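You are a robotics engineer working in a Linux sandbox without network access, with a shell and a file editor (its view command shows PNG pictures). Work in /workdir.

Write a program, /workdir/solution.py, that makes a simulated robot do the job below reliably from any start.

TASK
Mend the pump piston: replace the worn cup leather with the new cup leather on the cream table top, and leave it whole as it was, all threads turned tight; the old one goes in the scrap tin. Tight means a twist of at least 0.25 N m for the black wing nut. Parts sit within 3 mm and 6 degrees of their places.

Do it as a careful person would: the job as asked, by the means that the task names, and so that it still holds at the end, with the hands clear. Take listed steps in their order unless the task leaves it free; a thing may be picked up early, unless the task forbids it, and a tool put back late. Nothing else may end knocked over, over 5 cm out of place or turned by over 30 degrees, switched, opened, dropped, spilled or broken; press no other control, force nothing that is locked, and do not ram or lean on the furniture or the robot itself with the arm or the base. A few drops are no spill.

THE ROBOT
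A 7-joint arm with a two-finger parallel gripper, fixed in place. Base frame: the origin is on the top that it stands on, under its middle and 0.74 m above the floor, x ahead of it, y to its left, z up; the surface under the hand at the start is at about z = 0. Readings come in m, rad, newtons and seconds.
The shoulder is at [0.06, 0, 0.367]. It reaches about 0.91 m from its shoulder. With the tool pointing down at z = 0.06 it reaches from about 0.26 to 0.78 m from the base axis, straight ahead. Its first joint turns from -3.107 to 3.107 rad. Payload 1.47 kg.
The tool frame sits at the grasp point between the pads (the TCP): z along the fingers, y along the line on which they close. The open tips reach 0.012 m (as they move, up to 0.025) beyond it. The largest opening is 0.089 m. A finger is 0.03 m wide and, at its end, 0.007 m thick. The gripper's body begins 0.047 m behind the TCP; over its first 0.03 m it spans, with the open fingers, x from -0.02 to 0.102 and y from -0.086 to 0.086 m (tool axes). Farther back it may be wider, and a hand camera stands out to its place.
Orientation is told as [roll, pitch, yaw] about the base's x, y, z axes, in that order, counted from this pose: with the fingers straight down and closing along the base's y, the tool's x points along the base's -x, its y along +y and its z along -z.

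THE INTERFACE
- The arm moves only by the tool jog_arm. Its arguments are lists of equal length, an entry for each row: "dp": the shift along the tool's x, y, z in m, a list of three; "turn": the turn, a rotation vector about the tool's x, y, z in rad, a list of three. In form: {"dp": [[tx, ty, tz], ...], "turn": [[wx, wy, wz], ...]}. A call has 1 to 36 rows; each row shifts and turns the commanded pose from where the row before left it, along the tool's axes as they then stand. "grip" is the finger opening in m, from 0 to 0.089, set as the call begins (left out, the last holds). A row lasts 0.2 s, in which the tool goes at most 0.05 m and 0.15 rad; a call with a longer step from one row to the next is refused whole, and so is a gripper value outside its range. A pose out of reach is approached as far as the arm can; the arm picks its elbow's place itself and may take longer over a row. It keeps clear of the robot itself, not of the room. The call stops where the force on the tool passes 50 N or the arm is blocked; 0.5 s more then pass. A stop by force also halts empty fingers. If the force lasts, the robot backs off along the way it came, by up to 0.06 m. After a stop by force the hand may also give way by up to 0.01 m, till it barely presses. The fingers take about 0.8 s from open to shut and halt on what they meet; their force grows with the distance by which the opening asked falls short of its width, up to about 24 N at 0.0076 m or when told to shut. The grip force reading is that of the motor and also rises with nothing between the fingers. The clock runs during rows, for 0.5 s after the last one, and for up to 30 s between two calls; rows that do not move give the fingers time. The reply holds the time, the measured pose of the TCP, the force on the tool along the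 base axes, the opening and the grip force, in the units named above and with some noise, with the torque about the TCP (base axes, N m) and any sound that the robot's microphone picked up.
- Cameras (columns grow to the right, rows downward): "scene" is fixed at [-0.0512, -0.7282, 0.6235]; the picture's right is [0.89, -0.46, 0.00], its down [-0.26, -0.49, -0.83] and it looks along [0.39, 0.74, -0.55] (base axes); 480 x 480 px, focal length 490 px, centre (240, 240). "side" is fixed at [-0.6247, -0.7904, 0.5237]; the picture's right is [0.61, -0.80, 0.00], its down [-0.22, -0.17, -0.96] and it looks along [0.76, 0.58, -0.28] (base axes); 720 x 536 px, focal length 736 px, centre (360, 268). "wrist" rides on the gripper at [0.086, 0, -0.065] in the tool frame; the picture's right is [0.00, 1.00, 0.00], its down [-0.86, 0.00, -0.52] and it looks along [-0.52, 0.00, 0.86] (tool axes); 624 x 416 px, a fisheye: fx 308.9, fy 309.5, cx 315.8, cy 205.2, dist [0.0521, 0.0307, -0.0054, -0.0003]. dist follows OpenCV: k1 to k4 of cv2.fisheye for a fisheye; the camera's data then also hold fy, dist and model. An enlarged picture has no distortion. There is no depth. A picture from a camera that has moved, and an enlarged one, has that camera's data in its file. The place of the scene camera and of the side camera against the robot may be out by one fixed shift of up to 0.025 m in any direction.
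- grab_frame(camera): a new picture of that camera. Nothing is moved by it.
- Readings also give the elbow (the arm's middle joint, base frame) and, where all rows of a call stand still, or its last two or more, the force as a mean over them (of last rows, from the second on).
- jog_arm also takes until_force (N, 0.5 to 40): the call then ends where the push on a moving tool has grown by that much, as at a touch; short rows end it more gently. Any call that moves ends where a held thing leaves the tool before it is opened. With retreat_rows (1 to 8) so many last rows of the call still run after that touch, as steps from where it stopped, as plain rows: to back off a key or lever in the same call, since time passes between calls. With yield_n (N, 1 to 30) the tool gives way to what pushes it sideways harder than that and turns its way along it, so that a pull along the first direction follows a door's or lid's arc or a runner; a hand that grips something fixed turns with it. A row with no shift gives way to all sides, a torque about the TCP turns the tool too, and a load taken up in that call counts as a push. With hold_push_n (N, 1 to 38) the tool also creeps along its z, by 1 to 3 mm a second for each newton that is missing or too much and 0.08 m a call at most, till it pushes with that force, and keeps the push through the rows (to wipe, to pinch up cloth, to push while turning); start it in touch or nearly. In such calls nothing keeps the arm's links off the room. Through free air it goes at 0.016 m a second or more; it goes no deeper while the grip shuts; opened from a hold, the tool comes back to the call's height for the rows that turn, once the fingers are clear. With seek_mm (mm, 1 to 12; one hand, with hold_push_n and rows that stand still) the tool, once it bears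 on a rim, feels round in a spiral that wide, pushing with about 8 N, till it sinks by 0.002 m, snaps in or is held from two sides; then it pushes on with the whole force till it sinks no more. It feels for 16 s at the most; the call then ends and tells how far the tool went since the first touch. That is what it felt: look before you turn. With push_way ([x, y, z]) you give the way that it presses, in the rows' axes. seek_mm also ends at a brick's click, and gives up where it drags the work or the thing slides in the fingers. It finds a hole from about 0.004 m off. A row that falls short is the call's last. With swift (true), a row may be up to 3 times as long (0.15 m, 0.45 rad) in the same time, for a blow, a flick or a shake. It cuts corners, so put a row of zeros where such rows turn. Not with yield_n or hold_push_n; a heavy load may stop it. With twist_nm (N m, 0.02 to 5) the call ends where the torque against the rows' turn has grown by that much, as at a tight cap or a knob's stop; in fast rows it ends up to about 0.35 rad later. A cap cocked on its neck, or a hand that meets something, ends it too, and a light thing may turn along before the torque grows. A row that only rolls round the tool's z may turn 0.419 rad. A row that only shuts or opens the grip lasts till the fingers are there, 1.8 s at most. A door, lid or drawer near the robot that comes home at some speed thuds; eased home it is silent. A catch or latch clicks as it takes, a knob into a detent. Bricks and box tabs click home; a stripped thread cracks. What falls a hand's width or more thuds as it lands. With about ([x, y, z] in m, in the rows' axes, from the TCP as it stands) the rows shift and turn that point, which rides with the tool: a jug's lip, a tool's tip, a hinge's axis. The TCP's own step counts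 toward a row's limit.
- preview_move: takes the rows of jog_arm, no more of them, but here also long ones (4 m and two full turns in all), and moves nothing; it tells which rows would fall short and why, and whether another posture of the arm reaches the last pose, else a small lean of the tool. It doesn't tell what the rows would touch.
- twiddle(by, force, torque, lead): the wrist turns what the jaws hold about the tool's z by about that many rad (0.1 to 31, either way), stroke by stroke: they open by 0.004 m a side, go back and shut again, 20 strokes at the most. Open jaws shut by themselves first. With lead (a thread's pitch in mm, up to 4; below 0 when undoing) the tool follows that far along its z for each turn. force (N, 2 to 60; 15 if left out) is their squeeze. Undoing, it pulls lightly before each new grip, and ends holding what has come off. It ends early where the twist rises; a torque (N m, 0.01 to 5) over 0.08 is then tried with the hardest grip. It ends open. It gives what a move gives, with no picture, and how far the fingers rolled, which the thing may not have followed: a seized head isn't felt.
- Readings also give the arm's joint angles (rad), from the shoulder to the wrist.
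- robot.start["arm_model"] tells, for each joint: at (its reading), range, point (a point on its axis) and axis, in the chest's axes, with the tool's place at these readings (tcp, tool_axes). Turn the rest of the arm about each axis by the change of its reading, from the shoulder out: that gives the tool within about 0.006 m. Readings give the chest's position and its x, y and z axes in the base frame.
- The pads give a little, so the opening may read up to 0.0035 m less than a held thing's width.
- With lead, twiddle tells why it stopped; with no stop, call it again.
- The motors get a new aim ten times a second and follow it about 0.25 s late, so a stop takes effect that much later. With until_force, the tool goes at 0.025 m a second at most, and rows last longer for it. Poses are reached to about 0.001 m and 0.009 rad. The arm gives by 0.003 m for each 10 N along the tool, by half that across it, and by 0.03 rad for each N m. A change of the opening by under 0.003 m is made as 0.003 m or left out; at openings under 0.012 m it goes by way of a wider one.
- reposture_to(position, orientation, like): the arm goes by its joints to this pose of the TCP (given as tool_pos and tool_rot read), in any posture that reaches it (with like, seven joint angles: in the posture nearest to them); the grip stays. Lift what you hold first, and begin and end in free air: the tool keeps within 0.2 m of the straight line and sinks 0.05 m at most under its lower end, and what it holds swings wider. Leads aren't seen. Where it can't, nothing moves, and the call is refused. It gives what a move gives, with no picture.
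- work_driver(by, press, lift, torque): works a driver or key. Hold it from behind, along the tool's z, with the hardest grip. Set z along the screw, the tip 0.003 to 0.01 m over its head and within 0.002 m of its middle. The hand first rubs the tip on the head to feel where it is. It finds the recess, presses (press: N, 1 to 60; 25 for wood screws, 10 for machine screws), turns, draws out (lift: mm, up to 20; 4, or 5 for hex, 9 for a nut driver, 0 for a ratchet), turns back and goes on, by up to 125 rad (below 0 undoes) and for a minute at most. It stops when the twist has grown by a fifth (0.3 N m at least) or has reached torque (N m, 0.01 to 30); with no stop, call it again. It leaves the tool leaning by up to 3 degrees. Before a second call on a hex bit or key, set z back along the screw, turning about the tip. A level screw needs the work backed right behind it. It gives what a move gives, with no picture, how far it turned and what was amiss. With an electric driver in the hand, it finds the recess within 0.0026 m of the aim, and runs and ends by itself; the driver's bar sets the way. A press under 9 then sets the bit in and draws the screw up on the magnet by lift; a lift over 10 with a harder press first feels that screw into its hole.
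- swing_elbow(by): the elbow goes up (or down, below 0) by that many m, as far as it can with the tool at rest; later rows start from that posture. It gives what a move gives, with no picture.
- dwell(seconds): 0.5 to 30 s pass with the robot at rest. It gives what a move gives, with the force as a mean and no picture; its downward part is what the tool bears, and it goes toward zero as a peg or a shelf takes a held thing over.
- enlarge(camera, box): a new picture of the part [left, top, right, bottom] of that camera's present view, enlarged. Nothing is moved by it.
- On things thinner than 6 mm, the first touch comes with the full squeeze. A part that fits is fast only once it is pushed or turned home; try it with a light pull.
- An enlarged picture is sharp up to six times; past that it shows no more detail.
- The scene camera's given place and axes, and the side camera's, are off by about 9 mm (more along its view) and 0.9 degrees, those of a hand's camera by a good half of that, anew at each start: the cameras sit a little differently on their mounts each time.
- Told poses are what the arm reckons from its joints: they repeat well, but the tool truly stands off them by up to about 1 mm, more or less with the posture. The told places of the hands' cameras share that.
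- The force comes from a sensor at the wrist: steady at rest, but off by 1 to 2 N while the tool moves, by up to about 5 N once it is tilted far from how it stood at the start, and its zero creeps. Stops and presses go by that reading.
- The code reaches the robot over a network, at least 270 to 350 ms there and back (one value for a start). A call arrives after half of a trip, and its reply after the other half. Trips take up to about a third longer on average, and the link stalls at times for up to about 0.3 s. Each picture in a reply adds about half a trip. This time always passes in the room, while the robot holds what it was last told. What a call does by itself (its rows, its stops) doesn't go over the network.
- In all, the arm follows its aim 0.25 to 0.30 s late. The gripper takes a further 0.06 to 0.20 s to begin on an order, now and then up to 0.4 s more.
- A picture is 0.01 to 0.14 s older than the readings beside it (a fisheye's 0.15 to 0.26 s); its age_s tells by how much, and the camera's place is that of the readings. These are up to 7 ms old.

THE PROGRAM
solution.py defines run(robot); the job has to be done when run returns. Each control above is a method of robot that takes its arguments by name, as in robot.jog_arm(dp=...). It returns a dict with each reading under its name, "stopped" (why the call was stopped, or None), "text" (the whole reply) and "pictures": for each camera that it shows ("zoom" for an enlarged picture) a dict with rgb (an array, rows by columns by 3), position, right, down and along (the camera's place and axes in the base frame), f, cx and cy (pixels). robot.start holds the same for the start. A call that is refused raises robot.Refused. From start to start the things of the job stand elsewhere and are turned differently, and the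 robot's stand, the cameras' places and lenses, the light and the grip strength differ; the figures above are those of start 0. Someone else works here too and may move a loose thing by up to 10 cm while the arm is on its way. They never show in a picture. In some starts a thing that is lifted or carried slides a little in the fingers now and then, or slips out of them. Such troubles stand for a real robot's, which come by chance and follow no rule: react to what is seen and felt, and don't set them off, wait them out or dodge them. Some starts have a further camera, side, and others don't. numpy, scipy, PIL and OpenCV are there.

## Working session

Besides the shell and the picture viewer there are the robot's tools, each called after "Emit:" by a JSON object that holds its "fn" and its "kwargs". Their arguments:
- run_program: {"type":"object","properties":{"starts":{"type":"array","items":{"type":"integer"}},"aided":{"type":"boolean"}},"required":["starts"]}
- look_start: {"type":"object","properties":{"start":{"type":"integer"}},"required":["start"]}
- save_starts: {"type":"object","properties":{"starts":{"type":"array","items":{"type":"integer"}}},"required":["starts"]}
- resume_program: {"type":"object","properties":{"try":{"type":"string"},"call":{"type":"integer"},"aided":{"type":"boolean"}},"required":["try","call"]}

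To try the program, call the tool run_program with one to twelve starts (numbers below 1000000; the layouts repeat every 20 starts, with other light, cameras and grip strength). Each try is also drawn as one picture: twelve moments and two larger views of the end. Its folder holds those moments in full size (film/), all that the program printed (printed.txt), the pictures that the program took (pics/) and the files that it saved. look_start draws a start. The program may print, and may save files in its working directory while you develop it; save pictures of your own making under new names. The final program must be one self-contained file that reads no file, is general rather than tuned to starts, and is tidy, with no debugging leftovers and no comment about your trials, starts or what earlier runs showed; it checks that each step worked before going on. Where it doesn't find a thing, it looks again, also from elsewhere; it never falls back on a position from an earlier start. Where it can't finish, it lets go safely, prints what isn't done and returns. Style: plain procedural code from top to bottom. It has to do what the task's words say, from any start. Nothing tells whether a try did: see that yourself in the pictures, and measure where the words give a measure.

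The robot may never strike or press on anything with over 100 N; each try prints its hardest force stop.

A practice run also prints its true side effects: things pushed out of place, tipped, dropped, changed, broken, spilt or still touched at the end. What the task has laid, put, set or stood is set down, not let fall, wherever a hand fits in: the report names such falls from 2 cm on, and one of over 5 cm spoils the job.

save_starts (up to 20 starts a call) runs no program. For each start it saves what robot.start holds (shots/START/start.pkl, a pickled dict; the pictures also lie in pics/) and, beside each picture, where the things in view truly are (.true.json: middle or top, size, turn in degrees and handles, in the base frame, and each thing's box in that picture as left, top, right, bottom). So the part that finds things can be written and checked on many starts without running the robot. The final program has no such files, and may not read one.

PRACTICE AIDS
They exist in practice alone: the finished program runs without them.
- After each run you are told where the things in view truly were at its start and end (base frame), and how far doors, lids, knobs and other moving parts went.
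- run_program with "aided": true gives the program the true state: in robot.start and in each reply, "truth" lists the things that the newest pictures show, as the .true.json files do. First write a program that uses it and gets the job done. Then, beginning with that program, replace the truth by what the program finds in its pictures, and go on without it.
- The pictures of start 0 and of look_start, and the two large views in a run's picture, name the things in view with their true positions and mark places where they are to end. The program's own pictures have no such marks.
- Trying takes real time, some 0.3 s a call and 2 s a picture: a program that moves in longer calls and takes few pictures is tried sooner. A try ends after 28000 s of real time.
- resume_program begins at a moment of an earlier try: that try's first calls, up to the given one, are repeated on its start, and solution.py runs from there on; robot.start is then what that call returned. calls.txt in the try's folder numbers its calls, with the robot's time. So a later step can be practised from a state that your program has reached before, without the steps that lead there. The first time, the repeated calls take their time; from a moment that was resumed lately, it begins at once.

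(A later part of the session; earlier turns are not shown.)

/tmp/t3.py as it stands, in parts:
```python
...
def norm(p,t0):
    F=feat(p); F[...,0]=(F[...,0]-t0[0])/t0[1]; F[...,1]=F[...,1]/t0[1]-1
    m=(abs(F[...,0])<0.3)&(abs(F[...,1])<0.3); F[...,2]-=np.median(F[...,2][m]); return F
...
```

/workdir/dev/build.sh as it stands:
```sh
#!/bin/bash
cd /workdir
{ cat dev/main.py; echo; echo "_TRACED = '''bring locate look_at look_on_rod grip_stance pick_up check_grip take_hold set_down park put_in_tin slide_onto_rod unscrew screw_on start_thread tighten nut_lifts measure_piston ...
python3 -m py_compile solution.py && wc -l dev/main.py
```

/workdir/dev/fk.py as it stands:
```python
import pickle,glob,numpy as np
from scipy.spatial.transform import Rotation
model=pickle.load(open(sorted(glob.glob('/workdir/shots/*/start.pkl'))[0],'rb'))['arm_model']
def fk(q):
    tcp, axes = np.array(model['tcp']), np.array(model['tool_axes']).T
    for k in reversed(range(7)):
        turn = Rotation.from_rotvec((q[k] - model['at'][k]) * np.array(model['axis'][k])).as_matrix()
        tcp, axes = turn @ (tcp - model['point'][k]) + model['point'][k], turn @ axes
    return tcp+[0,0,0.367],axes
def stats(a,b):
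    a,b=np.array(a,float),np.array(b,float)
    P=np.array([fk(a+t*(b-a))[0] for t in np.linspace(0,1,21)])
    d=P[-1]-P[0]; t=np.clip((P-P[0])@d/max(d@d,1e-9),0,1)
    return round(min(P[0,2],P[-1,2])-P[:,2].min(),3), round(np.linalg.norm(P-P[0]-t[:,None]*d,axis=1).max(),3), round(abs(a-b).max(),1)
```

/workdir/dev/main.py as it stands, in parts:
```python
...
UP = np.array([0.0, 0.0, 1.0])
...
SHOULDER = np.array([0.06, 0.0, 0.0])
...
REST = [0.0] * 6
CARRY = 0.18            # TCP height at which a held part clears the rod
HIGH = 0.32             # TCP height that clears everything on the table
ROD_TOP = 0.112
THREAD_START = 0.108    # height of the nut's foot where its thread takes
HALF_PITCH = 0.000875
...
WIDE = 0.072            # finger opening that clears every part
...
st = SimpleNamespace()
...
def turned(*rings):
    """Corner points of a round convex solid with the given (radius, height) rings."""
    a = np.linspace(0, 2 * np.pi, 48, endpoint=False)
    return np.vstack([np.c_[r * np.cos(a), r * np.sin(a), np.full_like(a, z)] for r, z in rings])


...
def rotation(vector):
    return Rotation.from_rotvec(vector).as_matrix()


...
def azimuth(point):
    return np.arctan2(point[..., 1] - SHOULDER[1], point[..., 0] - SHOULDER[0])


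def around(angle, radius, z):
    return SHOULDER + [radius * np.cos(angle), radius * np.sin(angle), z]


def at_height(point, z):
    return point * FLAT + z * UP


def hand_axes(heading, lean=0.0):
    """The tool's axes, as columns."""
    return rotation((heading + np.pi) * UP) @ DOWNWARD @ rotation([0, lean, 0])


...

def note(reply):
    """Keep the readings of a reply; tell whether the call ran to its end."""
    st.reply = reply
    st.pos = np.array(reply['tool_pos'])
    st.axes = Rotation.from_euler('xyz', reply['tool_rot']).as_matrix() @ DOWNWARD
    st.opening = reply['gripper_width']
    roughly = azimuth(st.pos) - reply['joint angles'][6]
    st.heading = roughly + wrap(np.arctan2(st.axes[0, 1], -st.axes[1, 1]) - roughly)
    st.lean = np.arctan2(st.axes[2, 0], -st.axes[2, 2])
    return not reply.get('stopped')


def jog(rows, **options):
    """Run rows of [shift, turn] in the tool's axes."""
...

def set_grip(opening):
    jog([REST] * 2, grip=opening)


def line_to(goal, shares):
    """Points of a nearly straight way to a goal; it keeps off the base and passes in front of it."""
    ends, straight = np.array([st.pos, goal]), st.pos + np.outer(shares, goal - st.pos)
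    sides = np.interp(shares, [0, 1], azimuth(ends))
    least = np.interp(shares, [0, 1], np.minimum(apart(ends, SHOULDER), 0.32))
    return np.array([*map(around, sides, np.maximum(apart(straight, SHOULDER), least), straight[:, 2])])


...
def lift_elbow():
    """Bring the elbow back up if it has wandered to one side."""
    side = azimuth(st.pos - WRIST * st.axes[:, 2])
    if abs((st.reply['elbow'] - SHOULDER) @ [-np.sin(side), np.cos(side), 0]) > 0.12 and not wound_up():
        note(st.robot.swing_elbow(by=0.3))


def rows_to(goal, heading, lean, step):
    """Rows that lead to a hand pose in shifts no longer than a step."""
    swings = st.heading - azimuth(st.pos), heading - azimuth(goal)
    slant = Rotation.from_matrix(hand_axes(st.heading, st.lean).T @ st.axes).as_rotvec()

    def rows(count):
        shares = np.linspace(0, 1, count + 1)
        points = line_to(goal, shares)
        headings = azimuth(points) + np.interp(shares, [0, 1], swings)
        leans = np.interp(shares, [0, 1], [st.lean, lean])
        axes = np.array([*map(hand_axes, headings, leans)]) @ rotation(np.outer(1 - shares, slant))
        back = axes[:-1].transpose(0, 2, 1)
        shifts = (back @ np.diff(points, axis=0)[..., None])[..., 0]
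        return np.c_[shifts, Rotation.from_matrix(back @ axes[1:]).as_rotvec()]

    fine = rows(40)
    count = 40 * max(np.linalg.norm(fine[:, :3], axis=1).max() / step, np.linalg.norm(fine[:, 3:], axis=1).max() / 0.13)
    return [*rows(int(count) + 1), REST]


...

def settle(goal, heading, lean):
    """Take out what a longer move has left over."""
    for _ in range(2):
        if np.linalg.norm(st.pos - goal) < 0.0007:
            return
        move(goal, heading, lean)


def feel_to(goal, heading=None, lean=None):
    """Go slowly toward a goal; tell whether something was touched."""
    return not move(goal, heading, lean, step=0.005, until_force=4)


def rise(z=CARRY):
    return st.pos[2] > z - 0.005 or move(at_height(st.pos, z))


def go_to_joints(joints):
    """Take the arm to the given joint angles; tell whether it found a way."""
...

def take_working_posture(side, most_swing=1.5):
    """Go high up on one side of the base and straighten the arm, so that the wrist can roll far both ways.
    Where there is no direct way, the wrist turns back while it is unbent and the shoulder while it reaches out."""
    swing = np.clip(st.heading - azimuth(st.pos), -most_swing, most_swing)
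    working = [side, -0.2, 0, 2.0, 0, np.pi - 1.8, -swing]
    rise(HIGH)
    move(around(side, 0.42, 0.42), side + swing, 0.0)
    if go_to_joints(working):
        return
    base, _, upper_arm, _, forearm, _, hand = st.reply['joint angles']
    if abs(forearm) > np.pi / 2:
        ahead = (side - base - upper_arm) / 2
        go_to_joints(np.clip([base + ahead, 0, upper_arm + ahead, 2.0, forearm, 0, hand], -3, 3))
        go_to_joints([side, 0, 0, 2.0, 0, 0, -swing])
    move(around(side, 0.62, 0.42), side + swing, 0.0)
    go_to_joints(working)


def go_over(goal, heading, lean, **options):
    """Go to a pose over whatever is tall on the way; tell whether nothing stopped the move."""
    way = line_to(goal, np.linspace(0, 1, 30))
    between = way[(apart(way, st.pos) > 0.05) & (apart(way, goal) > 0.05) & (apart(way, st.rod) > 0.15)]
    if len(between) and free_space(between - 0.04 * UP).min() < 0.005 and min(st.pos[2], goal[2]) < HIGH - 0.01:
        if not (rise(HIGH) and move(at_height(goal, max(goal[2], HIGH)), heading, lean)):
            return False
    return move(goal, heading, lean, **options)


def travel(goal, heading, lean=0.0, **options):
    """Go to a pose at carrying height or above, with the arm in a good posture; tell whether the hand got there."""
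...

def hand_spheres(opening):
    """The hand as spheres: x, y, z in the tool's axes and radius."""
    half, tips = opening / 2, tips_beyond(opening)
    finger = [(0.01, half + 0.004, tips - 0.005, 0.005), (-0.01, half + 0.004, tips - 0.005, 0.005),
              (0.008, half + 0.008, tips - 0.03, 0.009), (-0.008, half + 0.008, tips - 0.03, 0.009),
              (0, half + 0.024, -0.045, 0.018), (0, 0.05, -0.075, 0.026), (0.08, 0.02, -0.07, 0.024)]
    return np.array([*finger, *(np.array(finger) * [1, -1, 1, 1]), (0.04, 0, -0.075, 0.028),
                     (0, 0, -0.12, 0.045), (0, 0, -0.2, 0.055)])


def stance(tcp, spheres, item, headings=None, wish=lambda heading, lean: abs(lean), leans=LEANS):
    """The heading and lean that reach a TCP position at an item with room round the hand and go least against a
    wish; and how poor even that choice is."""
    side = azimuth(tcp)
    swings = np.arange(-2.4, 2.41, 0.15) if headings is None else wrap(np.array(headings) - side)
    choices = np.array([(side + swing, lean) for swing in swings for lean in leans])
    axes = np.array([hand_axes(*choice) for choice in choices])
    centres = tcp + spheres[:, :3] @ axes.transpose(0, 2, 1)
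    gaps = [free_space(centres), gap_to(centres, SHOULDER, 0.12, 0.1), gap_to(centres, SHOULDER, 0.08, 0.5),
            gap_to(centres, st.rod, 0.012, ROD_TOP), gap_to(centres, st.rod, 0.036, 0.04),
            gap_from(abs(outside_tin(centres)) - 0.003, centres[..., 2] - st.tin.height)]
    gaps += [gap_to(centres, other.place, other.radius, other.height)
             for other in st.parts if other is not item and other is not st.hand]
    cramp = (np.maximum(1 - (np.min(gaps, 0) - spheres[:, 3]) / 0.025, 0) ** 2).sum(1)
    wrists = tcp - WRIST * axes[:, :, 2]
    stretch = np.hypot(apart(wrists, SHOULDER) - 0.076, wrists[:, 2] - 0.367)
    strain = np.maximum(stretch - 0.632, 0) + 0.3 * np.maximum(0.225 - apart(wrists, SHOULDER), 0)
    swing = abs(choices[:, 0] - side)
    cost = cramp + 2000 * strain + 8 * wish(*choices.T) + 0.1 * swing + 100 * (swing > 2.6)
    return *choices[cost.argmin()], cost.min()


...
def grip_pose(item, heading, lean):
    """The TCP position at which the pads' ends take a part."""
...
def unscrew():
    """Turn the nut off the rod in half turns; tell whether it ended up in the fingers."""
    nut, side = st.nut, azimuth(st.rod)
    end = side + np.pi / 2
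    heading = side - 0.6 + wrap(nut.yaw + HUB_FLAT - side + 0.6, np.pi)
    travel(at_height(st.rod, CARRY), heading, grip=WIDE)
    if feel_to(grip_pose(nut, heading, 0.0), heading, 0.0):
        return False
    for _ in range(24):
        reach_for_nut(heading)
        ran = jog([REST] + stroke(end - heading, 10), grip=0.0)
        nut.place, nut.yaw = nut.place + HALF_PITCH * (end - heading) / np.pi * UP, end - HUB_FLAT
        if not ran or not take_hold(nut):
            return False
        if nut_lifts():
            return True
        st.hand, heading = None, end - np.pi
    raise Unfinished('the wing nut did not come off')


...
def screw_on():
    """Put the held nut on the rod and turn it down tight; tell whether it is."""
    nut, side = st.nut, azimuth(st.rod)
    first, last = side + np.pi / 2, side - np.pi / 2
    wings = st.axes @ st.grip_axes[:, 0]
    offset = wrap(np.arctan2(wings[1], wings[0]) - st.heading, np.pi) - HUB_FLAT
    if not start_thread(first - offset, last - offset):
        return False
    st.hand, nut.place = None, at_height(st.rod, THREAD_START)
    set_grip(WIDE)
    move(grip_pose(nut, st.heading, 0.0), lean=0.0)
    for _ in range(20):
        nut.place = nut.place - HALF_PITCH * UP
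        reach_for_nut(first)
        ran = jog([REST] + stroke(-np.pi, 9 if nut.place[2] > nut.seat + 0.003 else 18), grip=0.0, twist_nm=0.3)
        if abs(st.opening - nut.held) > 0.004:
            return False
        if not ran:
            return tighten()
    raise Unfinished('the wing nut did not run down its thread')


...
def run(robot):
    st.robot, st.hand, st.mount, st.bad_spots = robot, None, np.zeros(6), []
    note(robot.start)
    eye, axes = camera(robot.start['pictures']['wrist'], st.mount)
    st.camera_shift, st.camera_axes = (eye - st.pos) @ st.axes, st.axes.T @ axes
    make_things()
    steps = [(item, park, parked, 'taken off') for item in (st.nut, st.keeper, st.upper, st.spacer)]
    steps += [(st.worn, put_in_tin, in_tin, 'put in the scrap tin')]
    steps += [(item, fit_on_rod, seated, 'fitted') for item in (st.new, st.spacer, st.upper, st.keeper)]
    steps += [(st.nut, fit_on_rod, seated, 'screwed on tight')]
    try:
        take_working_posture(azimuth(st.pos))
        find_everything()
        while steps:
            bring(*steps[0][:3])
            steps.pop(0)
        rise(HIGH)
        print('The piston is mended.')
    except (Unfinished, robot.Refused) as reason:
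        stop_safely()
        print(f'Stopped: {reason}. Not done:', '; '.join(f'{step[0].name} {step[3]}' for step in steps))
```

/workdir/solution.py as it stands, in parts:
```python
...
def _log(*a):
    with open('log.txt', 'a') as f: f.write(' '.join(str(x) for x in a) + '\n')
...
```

View /tmp/a.png

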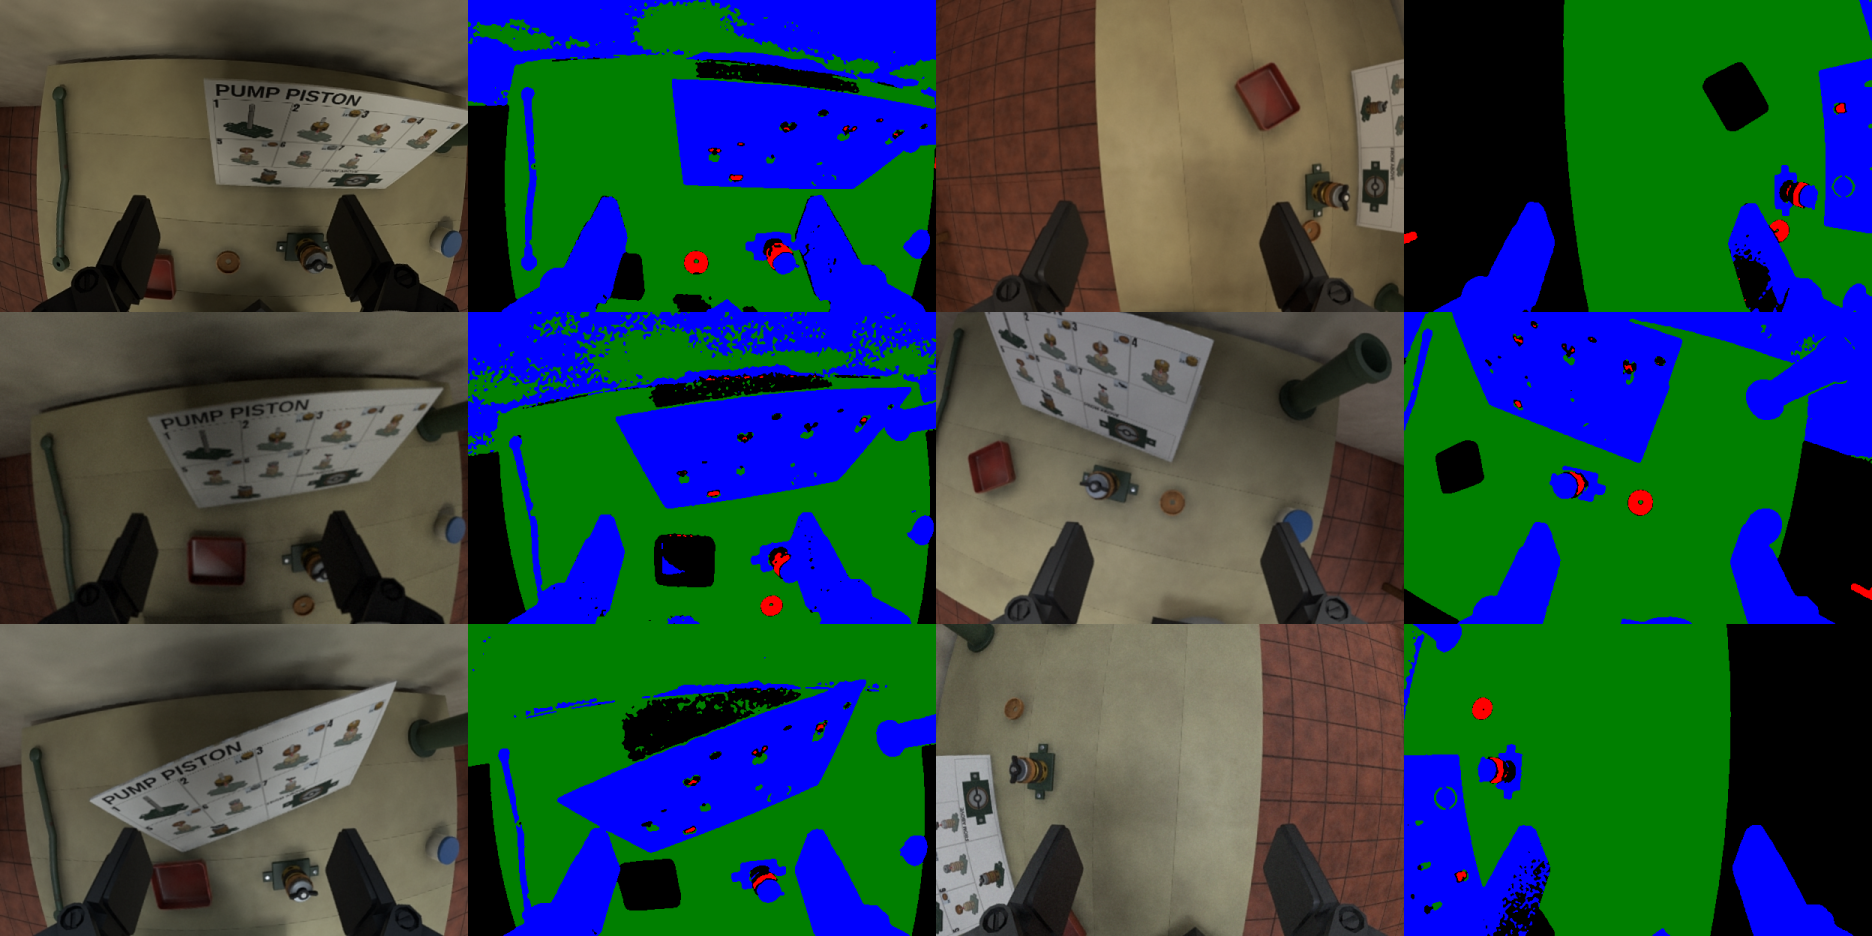

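```bash
cd /workdir && python3 - <<'EOF'
p='dev/main.py'; s=open(p).read()
old=s[s.index("def take_working_posture"):s.index("def go_over(")]
new='''def take_working_posture(side, most_swing=1.5):
    """Go high up on one side of the base and straighten the arm, so that the wrist can roll far both ways.
    Where there is no direct way, the wrist turns back while it is unbent and the shoulder while it leans ahead."""
    swing = np.clip(st.heading - azimuth(st.pos), -most_swing, most_swing)
    working = [side, -0.2, 0, 2.0, 0, np.pi - 1.8, -swing]
    rise(HIGH)
    move(around(side, 0.42, 0.42), side + swing, 0.0)
    if go_to_joints(working):
        return
    forearm, _, hand = st.reply['joint angles'][4:]
    if abs(forearm) > np.pi / 2:
        go_to_joints([side, -0.4, 0, 2.3, forearm, 0, hand])
        go_to_joints([side, -0.4, 0, 2.3, 0, 0, -swing])
    else:
        go_to_joints([side, 0.1, 0, 1.7, 0, np.pi - 1.8, 0])
    go_to_joints(working)


'''
s=s.replace(old,new)

old=s[s.index("def rows_to("):s.index("def settle(")]
new='''def outreach(points, axes):
    """How far the hand stands out from the shoulder on its way through some poses, in each level direction."""
    spheres = hand_spheres(WIDE)
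    centres = points[:, None] + spheres[:, :3] @ axes.transpose(0, 2, 1)
    return ((centres - SHOULDER) @ turned((1, 0)).T + spheres[:, 3:]).max((0, 1))


def rows_to(goal, heading, lean, step):
    """Rows that lead to a hand pose in shifts no longer than a step, and the hand's outreach on the way."""
    swings = st.heading - azimuth(st.pos), heading - azimuth(goal)
    slant = Rotation.from_matrix(hand_axes(st.heading, st.lean).T @ st.axes).as_rotvec()

    def poses(count):
        shares = np.linspace(0, 1, count + 1)
        points = line_to(goal, shares)
        headings = azimuth(points) + np.interp(shares, [0, 1], swings)
        leans = np.interp(shares, [0, 1], [st.lean, lean])
        return points, np.array([*map(hand_axes, headings, leans)]) @ rotation(np.outer(1 - shares, slant))

    def rows(points, axes):
        back = axes[:-1].transpose(0, 2, 1)
        shifts = (back @ np.diff(points, axis=0)[..., None])[..., 0]
        return np.c_[shifts, Rotation.from_matrix(back @ axes[1:]).as_rotvec()]

    fine = rows(*poses(40))
    count = 40 * max(np.linalg.norm(fine[:, :3], axis=1).max() / step, np.linalg.norm(fine[:, 3:], axis=1).max() / 0.13)
    return [*rows(*poses(int(count) + 1)), REST], outreach(*poses(40))


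def move(goal, heading=None, lean=None, step=0.04, **options):
    """Go to a hand pose, in shorter steps if the arm falls behind; tell whether nothing stopped the move.
    Farther out than it has been, where there may be a wall, the hand goes by feel."""
    heading = st.heading if heading is None else heading
    lean = st.lean if lean is None else lean
    for share in (1, 0.5, 0.25):
        rows, reach = rows_to(goal, heading, lean, share * step)
        if (reach > st.explored + 0.004).any():
            options.setdefault('until_force', 10)
        if not jog(rows, **options):
            return False
        if np.linalg.norm(st.pos - goal) < 0.012:
            st.explored = np.maximum(st.explored, reach)
            break
        lift_elbow()
    return True


'''
s=s.replace(old,new)
# hand_spheres belongs with the motion now
hs=s[s.index("def hand_spheres("):s.index("def stance(")]
s=s.replace(hs,"")
s=s.replace("def note(reply):",hs+"def note(reply):")
s=s.replace("""    st.robot, st.hand, st.mount, st.bad_spots = robot, None, np.zeros(6), []
""","""    st.robot, st.hand, st.mount, st.bad_spots, st.explored = robot, None, np.zeros(6), [], ELBOW_ROOM
""")
s=s.replace("ROD_TOP = 0.112\n","ELBOW_ROOM = 0.63       # within this distance of the shoulder the hand moves at full speed\nROD_TOP = 0.112\n")
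s=s.replace("ELBOW_ROOM = 0.63       #","NEARBY = 0.63           #").replace("ELBOW_ROOM","NEARBY")
open(p,'w').write(s)
EOF
python3 - <<'EOF'
import sys; sys.path.insert(0,'/workdir/dev')
from fk import *
a=[1.5,0.7,-1.4,1.4,-2.5,-1.6,2.6]; b=[0.7,-0.4,0,2.3,-2.5,0,2.6]; c=[0.7,-0.4,0,2.3,0,0,0]; d=[0.7,-0.2,0,2,0,1.34,0]
print(stats(a,b),stats(b,c),stats(c,d))
for q in (b,c,[0.7,0.1,0,1.7,0,1.34,0]): p=fk(q)[0]; print(np.hypot(p[0]-0.06,p[1]),p[2])
EOF
dev/build.sh; cat >> solution.py <<'EOF'

def _run(robot):
    st.robot, st.hand, st.mount, st.bad_spots, st.explored = robot, None, np.zeros(6), [], NEARBY
    note(robot.start)
    take_working_posture(azimuth(st.pos))
    if st.opening > 0.045 and st.opening < 0.048:
        print(move(around(azimuth(st.pos), 0.64, 0.42), azimuth(st.pos), 0.0))
        _log(st.reply['text'])
        print(rise(0.47))
        print(move(around(azimuth(st.pos), 0.42, 0.42), azimuth(st.pos) + 1, 0.0))
EOF
```

```text
(np.float64(0.052), np.float64(0.081), np.float64(1.6)) (np.float64(0.0), np.float64(0.052), np.float64(2.6)) (np.float64(0.0), np.float64(0.047), np.float64(1.3))
0.4993873721810672 0.48254905487051974
0.5415572932897311 0.6120271901467516
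0.5091144049547429 0.40426254536788847
1150 dev/main.py
```

Emit:
{"fn": "resume_program", "kwargs": {"try": "029_start265", "call": 179}}

```text
start 265: the program ran to its end; ended at 381 s after 5 calls; force stops 0; side effects: gal leather new is still touched; picture: runs/037_start265/film.png
truly, at the start (base frame, m): valve cage middle [0.34, 0.35, 0.028], turned -90.0 degrees; cup leather middle [0.245, 0.155, 0.008], turned -36.0 degrees; brass spacer middle [0.34, 0.35, 0.057], turned -90.0 degrees; cup leather middle [0.34, 0.35, 0.077], turned -90.0 degrees; iron keeper middle [0.34, 0.35, 0.086], turned -90.0 degrees; black wing nut middle [0.34, 0.35, 0.108], turned -90.0 degrees; worn cup leather middle [0.34, 0.35, 0.048], turned -90.0 degrees; scrap tin top [0.332, 0.659, 0.004], turned -92.0 degrees; pump barrel middle [0.64, -0.05, 0.13], turned -90.0 degrees; tallow pot middle [0.34, -0.08, 0.031], turned -90.0 degrees; pump piston leaflet middle [0.552, 0.405, 0.133], turned -102.0 degrees
truly, at the end (base frame, m): valve cage middle [0.34, 0.35, 0.028], turned -90.0 degrees; cup leather middle [0.382, 0.271, 0.392], turned -36.0 degrees; brass spacer middle [0.11, 0.406, 0.013], turned 32.0 degrees; cup leather middle [0.381, 0.136, 0.008], turned -47.0 degrees; iron keeper middle [0.244, 0.474, 0.012], turned 18.0 degrees; black wing nut middle [0.196, 0.3, 0.01], turned -136.0 degrees; worn cup leather middle [0.332, 0.659, 0.012], turned -28.0 degrees; scrap tin top [0.331, 0.659, 0.004], turned -92.0 degrees; pump piston leaflet middle [0.552, 0.405, 0.133], turned -102.0 degrees
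t 380.6
```

Emit:
{"fn": "resume_program", "kwargs": {"try": "029_start262", "call": 244}}

```text
start 262: the program ran to its end; ended at 535 s after 7 calls; force stops 0; side effects: gal keeper is still touched; picture: runs/038_start262/film.png
truly, at the start (base frame, m): valve cage middle [0.134, -0.276, 0.028], turned -135.0 degrees; cup leather middle [0.229, -0.119, 0.008], turned 87.0 degrees; brass spacer middle [0.134, -0.276, 0.057], turned -135.0 degrees; cup leather middle [0.134, -0.276, 0.077], turned -135.0 degrees; iron keeper middle [0.134, -0.276, 0.086], turned -135.0 degrees; black wing nut middle [0.134, -0.276, 0.108], turned -135.0 degrees; worn cup leather middle [0.134, -0.276, 0.048], turned -135.0 degrees; scrap tin top [0.328, 0.055, 0.004], turned -131.0 degrees; pump piston leaflet middle [0.309, -0.44, 0.133], turned -134.0 degrees
truly, at the end (base frame, m): valve cage middle [0.134, -0.276, 0.028], turned -135.0 degrees; cup leather middle [0.134, -0.276, 0.048], turned -41.0 degrees; brass spacer middle [0.134, -0.277, 0.057], turned -129.0 degrees; cup leather middle [0.134, -0.276, 0.078], turned -132.0 degrees; iron keeper middle [0.338, -0.317, 0.393], turned 42.0 degrees; black wing nut middle [0.013, -0.367, 0.01], turned -120.0 degrees; worn cup leather middle [0.329, 0.055, 0.012], turned 20.0 degrees; scrap tin top [0.327, 0.055, 0.004], turned -131.0 degrees; pump piston leaflet middle [0.309, -0.44, 0.133], turned -134.0 degrees
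False
False
True
t 535.3
```

Emit:
{"fn": "resume_program", "kwargs": {"try": "022_start160", "call": 202}}

```text
start 160: the program ran to its end; ended at 425 s after 5 calls; force stops 0; side effects: gal leather new is still touched; picture: runs/039_start160/film.png
truly, at the start (base frame, m): valve cage middle [0.34, -0.25, 0.028], turned -90.0 degrees; cup leather middle [0.221, -0.172, 0.008], turned 17.0 degrees; brass spacer middle [0.34, -0.25, 0.057], turned -90.0 degrees; cup leather middle [0.34, -0.25, 0.077], turned -90.0 degrees; iron keeper middle [0.34, -0.25, 0.086], turned -90.0 degrees; black wing nut middle [0.34, -0.25, 0.108], turned -90.0 degrees; worn cup leather middle [0.34, -0.25, 0.048], turned -90.0 degrees; scrap tin top [0.242, 0.02, 0.004], turned -86.0 degrees; pump piston leaflet middle [0.555, -0.252, 0.133], turned -97.0 degrees; scrap tin middle [0.242, 0.02, 0.018], turned -86.0 degrees
truly, at the end (base frame, m): valve cage middle [0.34, -0.25, 0.028], turned -90.0 degrees; cup leather middle [0.349, -0.305, 0.393], turned 16.0 degrees; brass spacer middle [0.159, -0.439, 0.013], turned -33.0 degrees; cup leather middle [0.376, -0.097, 0.008], turned -11.0 degrees; iron keeper middle [0.195, -0.302, 0.012], turned -21.0 degrees; black wing nut middle [0.285, -0.391, 0.01], turned -83.0 degrees; worn cup leather middle [0.244, 0.02, 0.012], turned 47.0 degrees; scrap tin top [0.242, 0.02, 0.004], turned -86.0 degrees; pump piston leaflet middle [0.555, -0.252, 0.133], turned -97.0 degrees
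t 424.9
```

```bash
cd /workdir && tail -n 40 runs/03[7-9]*/log.txt | cut -c1-330
```

```text
==> runs/037_start265/log.txt <==
      #1 370.3 7  [0.3819, 0.2715, 0.419] [0.003, 0.002, -2.45] F [-0.4, -0.4, -0.3] M 0.01 w 0.0496 q [1.5, 0.7, -1.4, 1.4, -2.5, -1.6, 2.6] 
      REFUSED reposture_to {'position': [0.38, 0.27, 0.42], 'orientation': [-0.0, -0.0, -2.44], 'like': [0.7, -0.2, 0.0, 2.0, 0.0, 1.34, 0.0]} it found no way there; nothing moved
      #2 374.1 0  [0.4109, 0.3554, 0.4828] [-0.342, 1.223, -2.801] F [-0.3, -0.3, -0.2] M 0.02 w 0.0496 q [0.8, -0.4, -0.1, 2.3, -2.4, 0.0, 2.5] 
      #3 378.0 0  [0.4743, 0.3493, 0.6124] [-0.003, 1.237, -2.447] F [-0.4, -0.1, -0.1] M -0.01 w 0.0496 q [0.7, -0.4, -0.0, 2.3, -0.0, 0.0, 0.0] 
      #4 380.6 0  [0.3815, 0.2707, 0.4155] [-0.002, 0.0, -2.442] F [-0.2, -0.3, -0.4] M 0.01 w 0.0496 q [0.7, -0.2, 0.0, 2.0, 0.0, 1.3, -0.0] 

==> runs/038_start262/log.txt <==
      #1 516.5 5  [0.337, -0.3162, 0.4199] [0.0, 0.002, 2.44] F [0.0, 0.2, -2.2] M 0.01 w 0.0464 q [1.3, 0.3, -2.3, 2.0, 0.2, 1.4, -0.4] 
      REFUSED reposture_to {'position': [0.34, -0.32, 0.42], 'orientation': [-0.0, -0.0, 2.44], 'like': [-0.85, -0.2, 0.0, 2.0, 0.0, 1.34, -0.15]} it found no way there; nothing moved
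      REFUSED reposture_to {'position': [0.4, -0.38, 0.4], 'orientation': [-0.0, 0.0, 2.29], 'like': [-0.85, 0.1, 0.0, 1.7, 0.0, 1.34, 0.0]} it found no way there; nothing moved
      REFUSED reposture_to {'position': [0.34, -0.32, 0.42], 'orientation': [-0.0, -0.0, 2.44], 'like': [-0.85, -0.2, 0.0, 2.0, 0.0, 1.34, -0.15]} it found no way there; nothing moved
      #2 525.7 7 {'until_force': 10} [0.4528, -0.4484, 0.4177] [0.003, -0.003, 2.313] F [0.1, 0.5, -3.9] M 0.04 w 0.0464 q [1.7, -0.6, -2.2, 1.2, -0.5, 1.6, 0.2] STOP stopped in row 6: the force on the tool changed by as much as was asked; the commanded pose now lies on the ro
time: 525.7
tool_pos: [0.4528, -0.4484, 0.4177]
tool_rot: [0.003, -0.003, 2.313]
force: [0.1, 0.5, -3.9]
ft_torque: [0.02, 0.14, 0.04]
gripper_width: 0.0464
grasp_force: 24.5
joint angles: [1.712, -0.604, -2.206, 1.164, -0.476, 1.59, 0.23]
elbow: [0.129, -0.1839, 0.5911]
joints allow a turn about the tool's z of: [2.967, -3.491]
chest position: [-0.0, -0.0, 0.367]
chest axes: [[1.0, 0.0, 0.0], [0.0, 1.0, 0.0001], [0.0, -0.0001, 1.0]]
stopped in row 6: the force on the tool changed by as much as was asked; the commanded pose now lies on the row's line, as far along as the tool got
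      #3 527.2 3 {'until_force': 10} [0.4514, -0.4473, 0.4193] [0.007, -0.012, 2.313] F [0.2, 0.1, -4.0] M 0.02 w 0.0464 q [1.7, -0.6, -2.2, 1.2, -0.5, 1.6, 0.2] STOP stopped in row 1: the force on the tool changed by as much as was asked; the commanded pose now lies on the ro
      #4 535.3 9 {'until_force': 10} [0.3374, -0.3169, 0.4186] [0.009, 0.014, -2.99] F [-0.3, 0.0, -2.0] M 0.0 w 0.0464 q [1.1, 0.4, -2.2, 2.0, 0.3, 1.4, -1.3] 

==> runs/039_start160/log.txt <==
      #1 414.8 7  [0.3479, -0.3058, 0.4194] [-0.001, 0.002, 2.023] F [-0.1, -0.4, -0.6] M 0.0 w 0.0501 q [-1.6, 0.7, 1.5, 1.4, 2.4, -1.6, -2.2] 
      REFUSED reposture_to {'position': [0.35, -0.31, 0.42], 'orientation': [0.0, -0.0, 2.02], 'like': [-0.81, -0.2, 0.0, 2.0, 0.0, 1.34, 0.31]} it found no way there; nothing moved
      #2 418.6 0  [0.3659, -0.3959, 0.4854] [-0.473, 1.195, 1.826] F [-0.3, 0.6, 0.7] M -0.12 w 0.0501 q [-0.8, -0.4, 0.0, 2.3, 2.4, 0.0, -2.2] 
      #3 422.4 0  [0.4316, -0.3931, 0.6122] [-0.724, 1.124, 1.552] F [-0.4, 0.4, 0.6] M -0.09 w 0.0501 q [-0.8, -0.4, 0.0, 2.3, 0.1, 0.0, 0.2] 
      #4 424.9 0  [0.3487, -0.3049, 0.4155] [0.002, 0.003, 2.023] F [0.3, -0.7, -0.3] M 0.01 w 0.0501 q [-0.8, -0.2, -0.0, 2.0, -0.0, 1.3, 0.3] 
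```

```bash
cd /workdir && python3 - <<'EOF'
p='dev/main.py'; s=open(p).read()
s=s.replace('''def set_grip(opening):''','''def jog_warily(rows, **options):
    """Run rows by feel, and step back from whatever stops them."""
    start = st.pos
    if jog(rows, until_force=10, **options):
        return True
    back = (start - st.pos) @ st.axes
    jog([[*(0.03 * back / max(np.linalg.norm(back), 0.03)), 0, 0, 0]])
    return False


def set_grip(opening):''')
s=s.replace('''        if (reach > st.explored + 0.004).any():
            options.setdefault('until_force', 10)
        if not jog(rows, **options):
            return False
''','''        wary = 'until_force' not in options and (reach > st.explored + 0.004).any()
        if not (jog_warily if wary else jog)(rows, **options):
            return False
''')
open(p,'w').write(s)
EOF
dev/build.sh; cat >> solution.py <<'EOF'

def _run(robot):
    st.robot, st.hand, st.mount, st.bad_spots, st.explored = robot, None, np.zeros(6), [], NEARBY
    note(robot.start)
    side = azimuth(st.pos)
    swing = np.clip(st.heading - azimuth(st.pos), -1.5, 1.5)
    move(around(side, 0.42, 0.42), side + swing, 0.0)
    q = np.array(st.reply['joint angles'])
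    working = np.array([side, -0.2, 0, 2.0, 0, np.pi - 1.8, -swing])
    go_to_joints((q + working) / 2 - [0, 0, 0, 0.2, 0, -0.2, 0])
    go_to_joints(working)
EOF
```

```text
1159 dev/main.py
```

Emit:
{"fn": "resume_program", "kwargs": {"try": "029_start262", "call": 244}}

```text
start 262: the program ran to its end; ended at 517 s after 3 calls; force stops 0; side effects: gal keeper is still touched; picture: runs/040_start262/film.png
truly, at the start (base frame, m): valve cage middle [0.134, -0.276, 0.028], turned -135.0 degrees; cup leather middle [0.229, -0.119, 0.008], turned 87.0 degrees; brass spacer middle [0.134, -0.276, 0.057], turned -135.0 degrees; cup leather middle [0.134, -0.276, 0.077], turned -135.0 degrees; iron keeper middle [0.134, -0.276, 0.086], turned -135.0 degrees; black wing nut middle [0.134, -0.276, 0.108], turned -135.0 degrees; worn cup leather middle [0.134, -0.276, 0.048], turned -135.0 degrees; scrap tin top [0.328, 0.055, 0.004], turned -131.0 degrees; pump piston leaflet middle [0.309, -0.44, 0.133], turned -134.0 degrees
truly, at the end (base frame, m): valve cage middle [0.134, -0.276, 0.028], turned -135.0 degrees; cup leather middle [0.134, -0.276, 0.048], turned -41.0 degrees; brass spacer middle [0.134, -0.277, 0.057], turned -129.0 degrees; cup leather middle [0.134, -0.276, 0.078], turned -132.0 degrees; iron keeper middle [0.337, -0.316, 0.395], turned -8.0 degrees; black wing nut middle [0.013, -0.367, 0.01], turned -120.0 degrees; worn cup leather middle [0.329, 0.055, 0.012], turned 20.0 degrees; scrap tin top [0.327, 0.055, 0.004], turned -131.0 degrees; pump piston leaflet middle [0.309, -0.44, 0.133], turned -134.0 degrees
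t 516.5
```

Emit:
{"fn": "resume_program", "kwargs": {"try": "022_start165", "call": 98}}

```text
start 165: the program ran to its end; ended at 217 s after 3 calls; force stops 0; side effects: gal piston nut is still touched; picture: runs/041_start165/film.png
truly, at the start (base frame, m): valve cage middle [0.34, 0.35, 0.028], turned -90.0 degrees; cup leather middle [0.245, 0.155, 0.008], turned -36.0 degrees; brass spacer middle [0.34, 0.35, 0.057], turned -90.0 degrees; cup leather middle [0.34, 0.35, 0.077], turned -90.0 degrees; iron keeper middle [0.34, 0.35, 0.086], turned -90.0 degrees; black wing nut middle [0.34, 0.35, 0.108], turned -90.0 degrees; worn cup leather middle [0.34, 0.35, 0.048], turned -90.0 degrees; scrap tin top [0.332, 0.659, 0.004], turned -92.0 degrees; pump piston leaflet middle [0.552, 0.405, 0.133], turned -102.0 degrees; scrap tin middle [0.332, 0.659, 0.018], turned -92.0 degrees
truly, at the end (base frame, m): valve cage middle [0.34, 0.35, 0.028], turned -90.0 degrees; cup leather middle [0.245, 0.155, 0.008], turned -36.0 degrees; brass spacer middle [0.34, 0.35, 0.057], turned -90.0 degrees; cup leather middle [0.34, 0.35, 0.078], turned -90.0 degrees; iron keeper middle [0.34, 0.35, 0.086], turned -90.0 degrees; black wing nut middle [0.231, 0.383, 0.402], turned -136.0 degrees; worn cup leather middle [0.34, 0.35, 0.048], turned -90.0 degrees; scrap tin top [0.332, 0.659, 0.004], turned -92.0 degrees
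t 216.0
```

```bash
cd /workdir && tail -n 40 runs/04[01]*/log.txt | cut -c1-330
```

```text
==> runs/040_start262/log.txt <==
      #1 516.5 5  [0.3371, -0.3159, 0.4203] [0.002, 0.002, 2.44] F [-0.3, 0.5, -2.1] M 0.01 w 0.0464 q [1.3, 0.3, -2.3, 2.0, 0.2, 1.4, -0.4] 
      REFUSED reposture_to {'position': [0.34, -0.32, 0.39], 'orientation': [-0.12, -0.21, 2.47], 'like': [0.23, 0.06, -1.15, 1.79, 0.12, 1.56, -0.26]} it found no way there; nothing moved
      REFUSED reposture_to {'position': [0.34, -0.32, 0.42], 'orientation': [-0.0, -0.0, 2.44], 'like': [-0.85, -0.2, 0.0, 2.0, 0.0, 1.34, -0.15]} it found no way there; nothing moved

==> runs/041_start165/log.txt <==
      #1 216.0 5  [0.2318, 0.3832, 0.4196] [0.001, -0.003, -1.989] F [-0.8, 0.3, -0.5] M 0.0 w 0.0212 q [-0.9, 0.4, 2.2, 2.0, -0.3, 1.4, 0.3] 
      REFUSED reposture_to {'position': [0.24, 0.39, 0.39], 'orientation': [0.1, -0.24, -2.02], 'like': [0.13, 0.08, 1.11, 1.79, -0.15, 1.57, 0.13]} it found no way there; nothing moved
      REFUSED reposture_to {'position': [0.23, 0.38, 0.42], 'orientation': [-0.0, -0.0, -1.99], 'like': [1.15, -0.2, 0.0, 2.0, 0.0, 1.34, -0.0]} it found no way there; nothing moved
```

```bash
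cd /workdir && sed -i 's|    go_to_joints((q + working) / 2.*|    go_to_joints([side, 0.35, 0, 1.35, 0, 1.9, -swing])|' solution.py && tail -4 solution.py
```

```text
    q = np.array(st.reply['joint angles'])
    working = np.array([side, -0.2, 0, 2.0, 0, np.pi - 1.8, -swing])
    go_to_joints([side, 0.35, 0, 1.35, 0, 1.9, -swing])
    go_to_joints(working)
```

Emit:
{"fn": "resume_program", "kwargs": {"try": "029_start262", "call": 244}}

```text
start 262: the program ran to its end; ended at 522 s after 3 calls; force stops 0; side effects: gal keeper is still touched; picture: runs/042_start262/film.png
truly, at the start (base frame, m): valve cage middle [0.134, -0.276, 0.028], turned -135.0 degrees; cup leather middle [0.229, -0.119, 0.008], turned 87.0 degrees; brass spacer middle [0.134, -0.276, 0.057], turned -135.0 degrees; cup leather middle [0.134, -0.276, 0.077], turned -135.0 degrees; iron keeper middle [0.134, -0.276, 0.086], turned -135.0 degrees; black wing nut middle [0.134, -0.276, 0.108], turned -135.0 degrees; worn cup leather middle [0.134, -0.276, 0.048], turned -135.0 degrees; scrap tin top [0.328, 0.055, 0.004], turned -131.0 degrees; pump piston leaflet middle [0.309, -0.44, 0.133], turned -134.0 degrees
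truly, at the end (base frame, m): valve cage middle [0.134, -0.276, 0.028], turned -135.0 degrees; cup leather middle [0.134, -0.276, 0.048], turned -41.0 degrees; brass spacer middle [0.134, -0.277, 0.057], turned -129.0 degrees; cup leather middle [0.134, -0.276, 0.078], turned -132.0 degrees; iron keeper middle [0.337, -0.316, 0.39], turned -8.0 degrees; black wing nut middle [0.013, -0.367, 0.01], turned -120.0 degrees; worn cup leather middle [0.329, 0.055, 0.012], turned 20.0 degrees; scrap tin top [0.327, 0.055, 0.004], turned -131.0 degrees; pump piston leaflet middle [0.309, -0.44, 0.133], turned -134.0 degrees
t 521.8
```

Emit:
{"fn": "resume_program", "kwargs": {"try": "022_start165", "call": 98}}

```text
start 165: the program ran to its end; ended at 221 s after 3 calls; force stops 0; side effects: gal piston nut is still touched; picture: runs/043_start165/film.png
truly, at the start (base frame, m): valve cage middle [0.34, 0.35, 0.028], turned -90.0 degrees; cup leather middle [0.245, 0.155, 0.008], turned -36.0 degrees; brass spacer middle [0.34, 0.35, 0.057], turned -90.0 degrees; cup leather middle [0.34, 0.35, 0.077], turned -90.0 degrees; iron keeper middle [0.34, 0.35, 0.086], turned -90.0 degrees; black wing nut middle [0.34, 0.35, 0.108], turned -90.0 degrees; worn cup leather middle [0.34, 0.35, 0.048], turned -90.0 degrees; scrap tin top [0.332, 0.659, 0.004], turned -92.0 degrees; pump piston leaflet middle [0.552, 0.405, 0.133], turned -102.0 degrees; scrap tin middle [0.332, 0.659, 0.018], turned -92.0 degrees
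truly, at the end (base frame, m): valve cage middle [0.34, 0.35, 0.028], turned -90.0 degrees; cup leather middle [0.245, 0.155, 0.008], turned -36.0 degrees; brass spacer middle [0.34, 0.35, 0.057], turned -90.0 degrees; cup leather middle [0.34, 0.35, 0.078], turned -90.0 degrees; iron keeper middle [0.34, 0.35, 0.086], turned -90.0 degrees; black wing nut middle [0.232, 0.383, 0.396], turned -136.0 degrees; worn cup leather middle [0.34, 0.35, 0.048], turned -90.0 degrees; scrap tin top [0.332, 0.659, 0.004], turned -92.0 degrees
t 221.2
```

```bash
cd /workdir && tail -n 40 runs/04[23]*/log.txt | cut -c1-330
```

```text
==> runs/042_start262/log.txt <==
      #1 516.5 5  [0.3371, -0.3159, 0.4203] [0.002, 0.002, 2.44] F [-0.3, 0.5, -2.1] M 0.01 w 0.0464 q [1.3, 0.3, -2.3, 2.0, 0.2, 1.4, -0.4] 
      #2 520.1 0  [0.3625, -0.3442, 0.4023] [-0.073, -0.45, 2.459] F [-0.1, 0.2, -2.5] M 0.02 w 0.0464 q [-0.8, 0.3, -0.0, 1.4, 0.0, 1.9, -0.2] 
      #3 521.8 0  [0.3368, -0.3159, 0.4154] [0.0, 0.0, 2.442] F [0.1, 0.2, -2.2] M 0.0 w 0.0464 q [-0.8, -0.2, -0.0, 2.0, -0.0, 1.3, -0.1] 

==> runs/043_start165/log.txt <==
      #1 216.0 5  [0.2318, 0.3832, 0.4196] [0.001, -0.003, -1.989] F [-0.8, 0.3, -0.5] M 0.0 w 0.0212 q [-0.9, 0.4, 2.2, 2.0, -0.3, 1.4, 0.3] 
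      #2 219.5 0  [0.2472, 0.4189, 0.4026] [-0.003, -0.457, -1.99] F [-0.5, 0.2, -0.5] M 0.05 w 0.0212 q [1.1, 0.4, 0.0, 1.3, -0.0, 1.9, 0.0] 
      #3 221.2 0  [0.2319, 0.3839, 0.4157] [0.0, 0.003, -1.988] F [-0.6, 0.4, 0.3] M 0.01 w 0.0212 q [1.1, -0.2, 0.0, 2.0, 0.0, 1.3, -0.0] 
```

```bash
cd /workdir && python3 - <<'EOF'
p='dev/main.py'; s=open(p).read()
s=s.replace("go_to_joints([side, 0.1, 0, 1.7, 0, np.pi - 1.8, 0])","go_to_joints([side, 0.35, 0, 1.35, 0, 1.9, -swing])")
s=s.replace("""    travel(at_height(st.rod, CARRY), heading, grip=WIDE)
    if feel_to(grip_pose(nut, heading, 0.0), heading, 0.0):
""","""    if not travel(at_height(st.rod, CARRY), heading, grip=WIDE) or feel_to(grip_pose(nut, heading, 0.0), heading, 0.0):
""")
s=s.replace("        nut.place = nut.place - HALF_PITCH * UP\n","        nut.place = at_height(st.rod, max(nut.place[2] - HALF_PITCH, nut.seat))\n")
open(p,'w').write(s)
EOF
awk 'length>120' dev/main.py; cp dev/main.py dev/main_v9.py; dev/build.sh
```

```text
1158 dev/main.py
```

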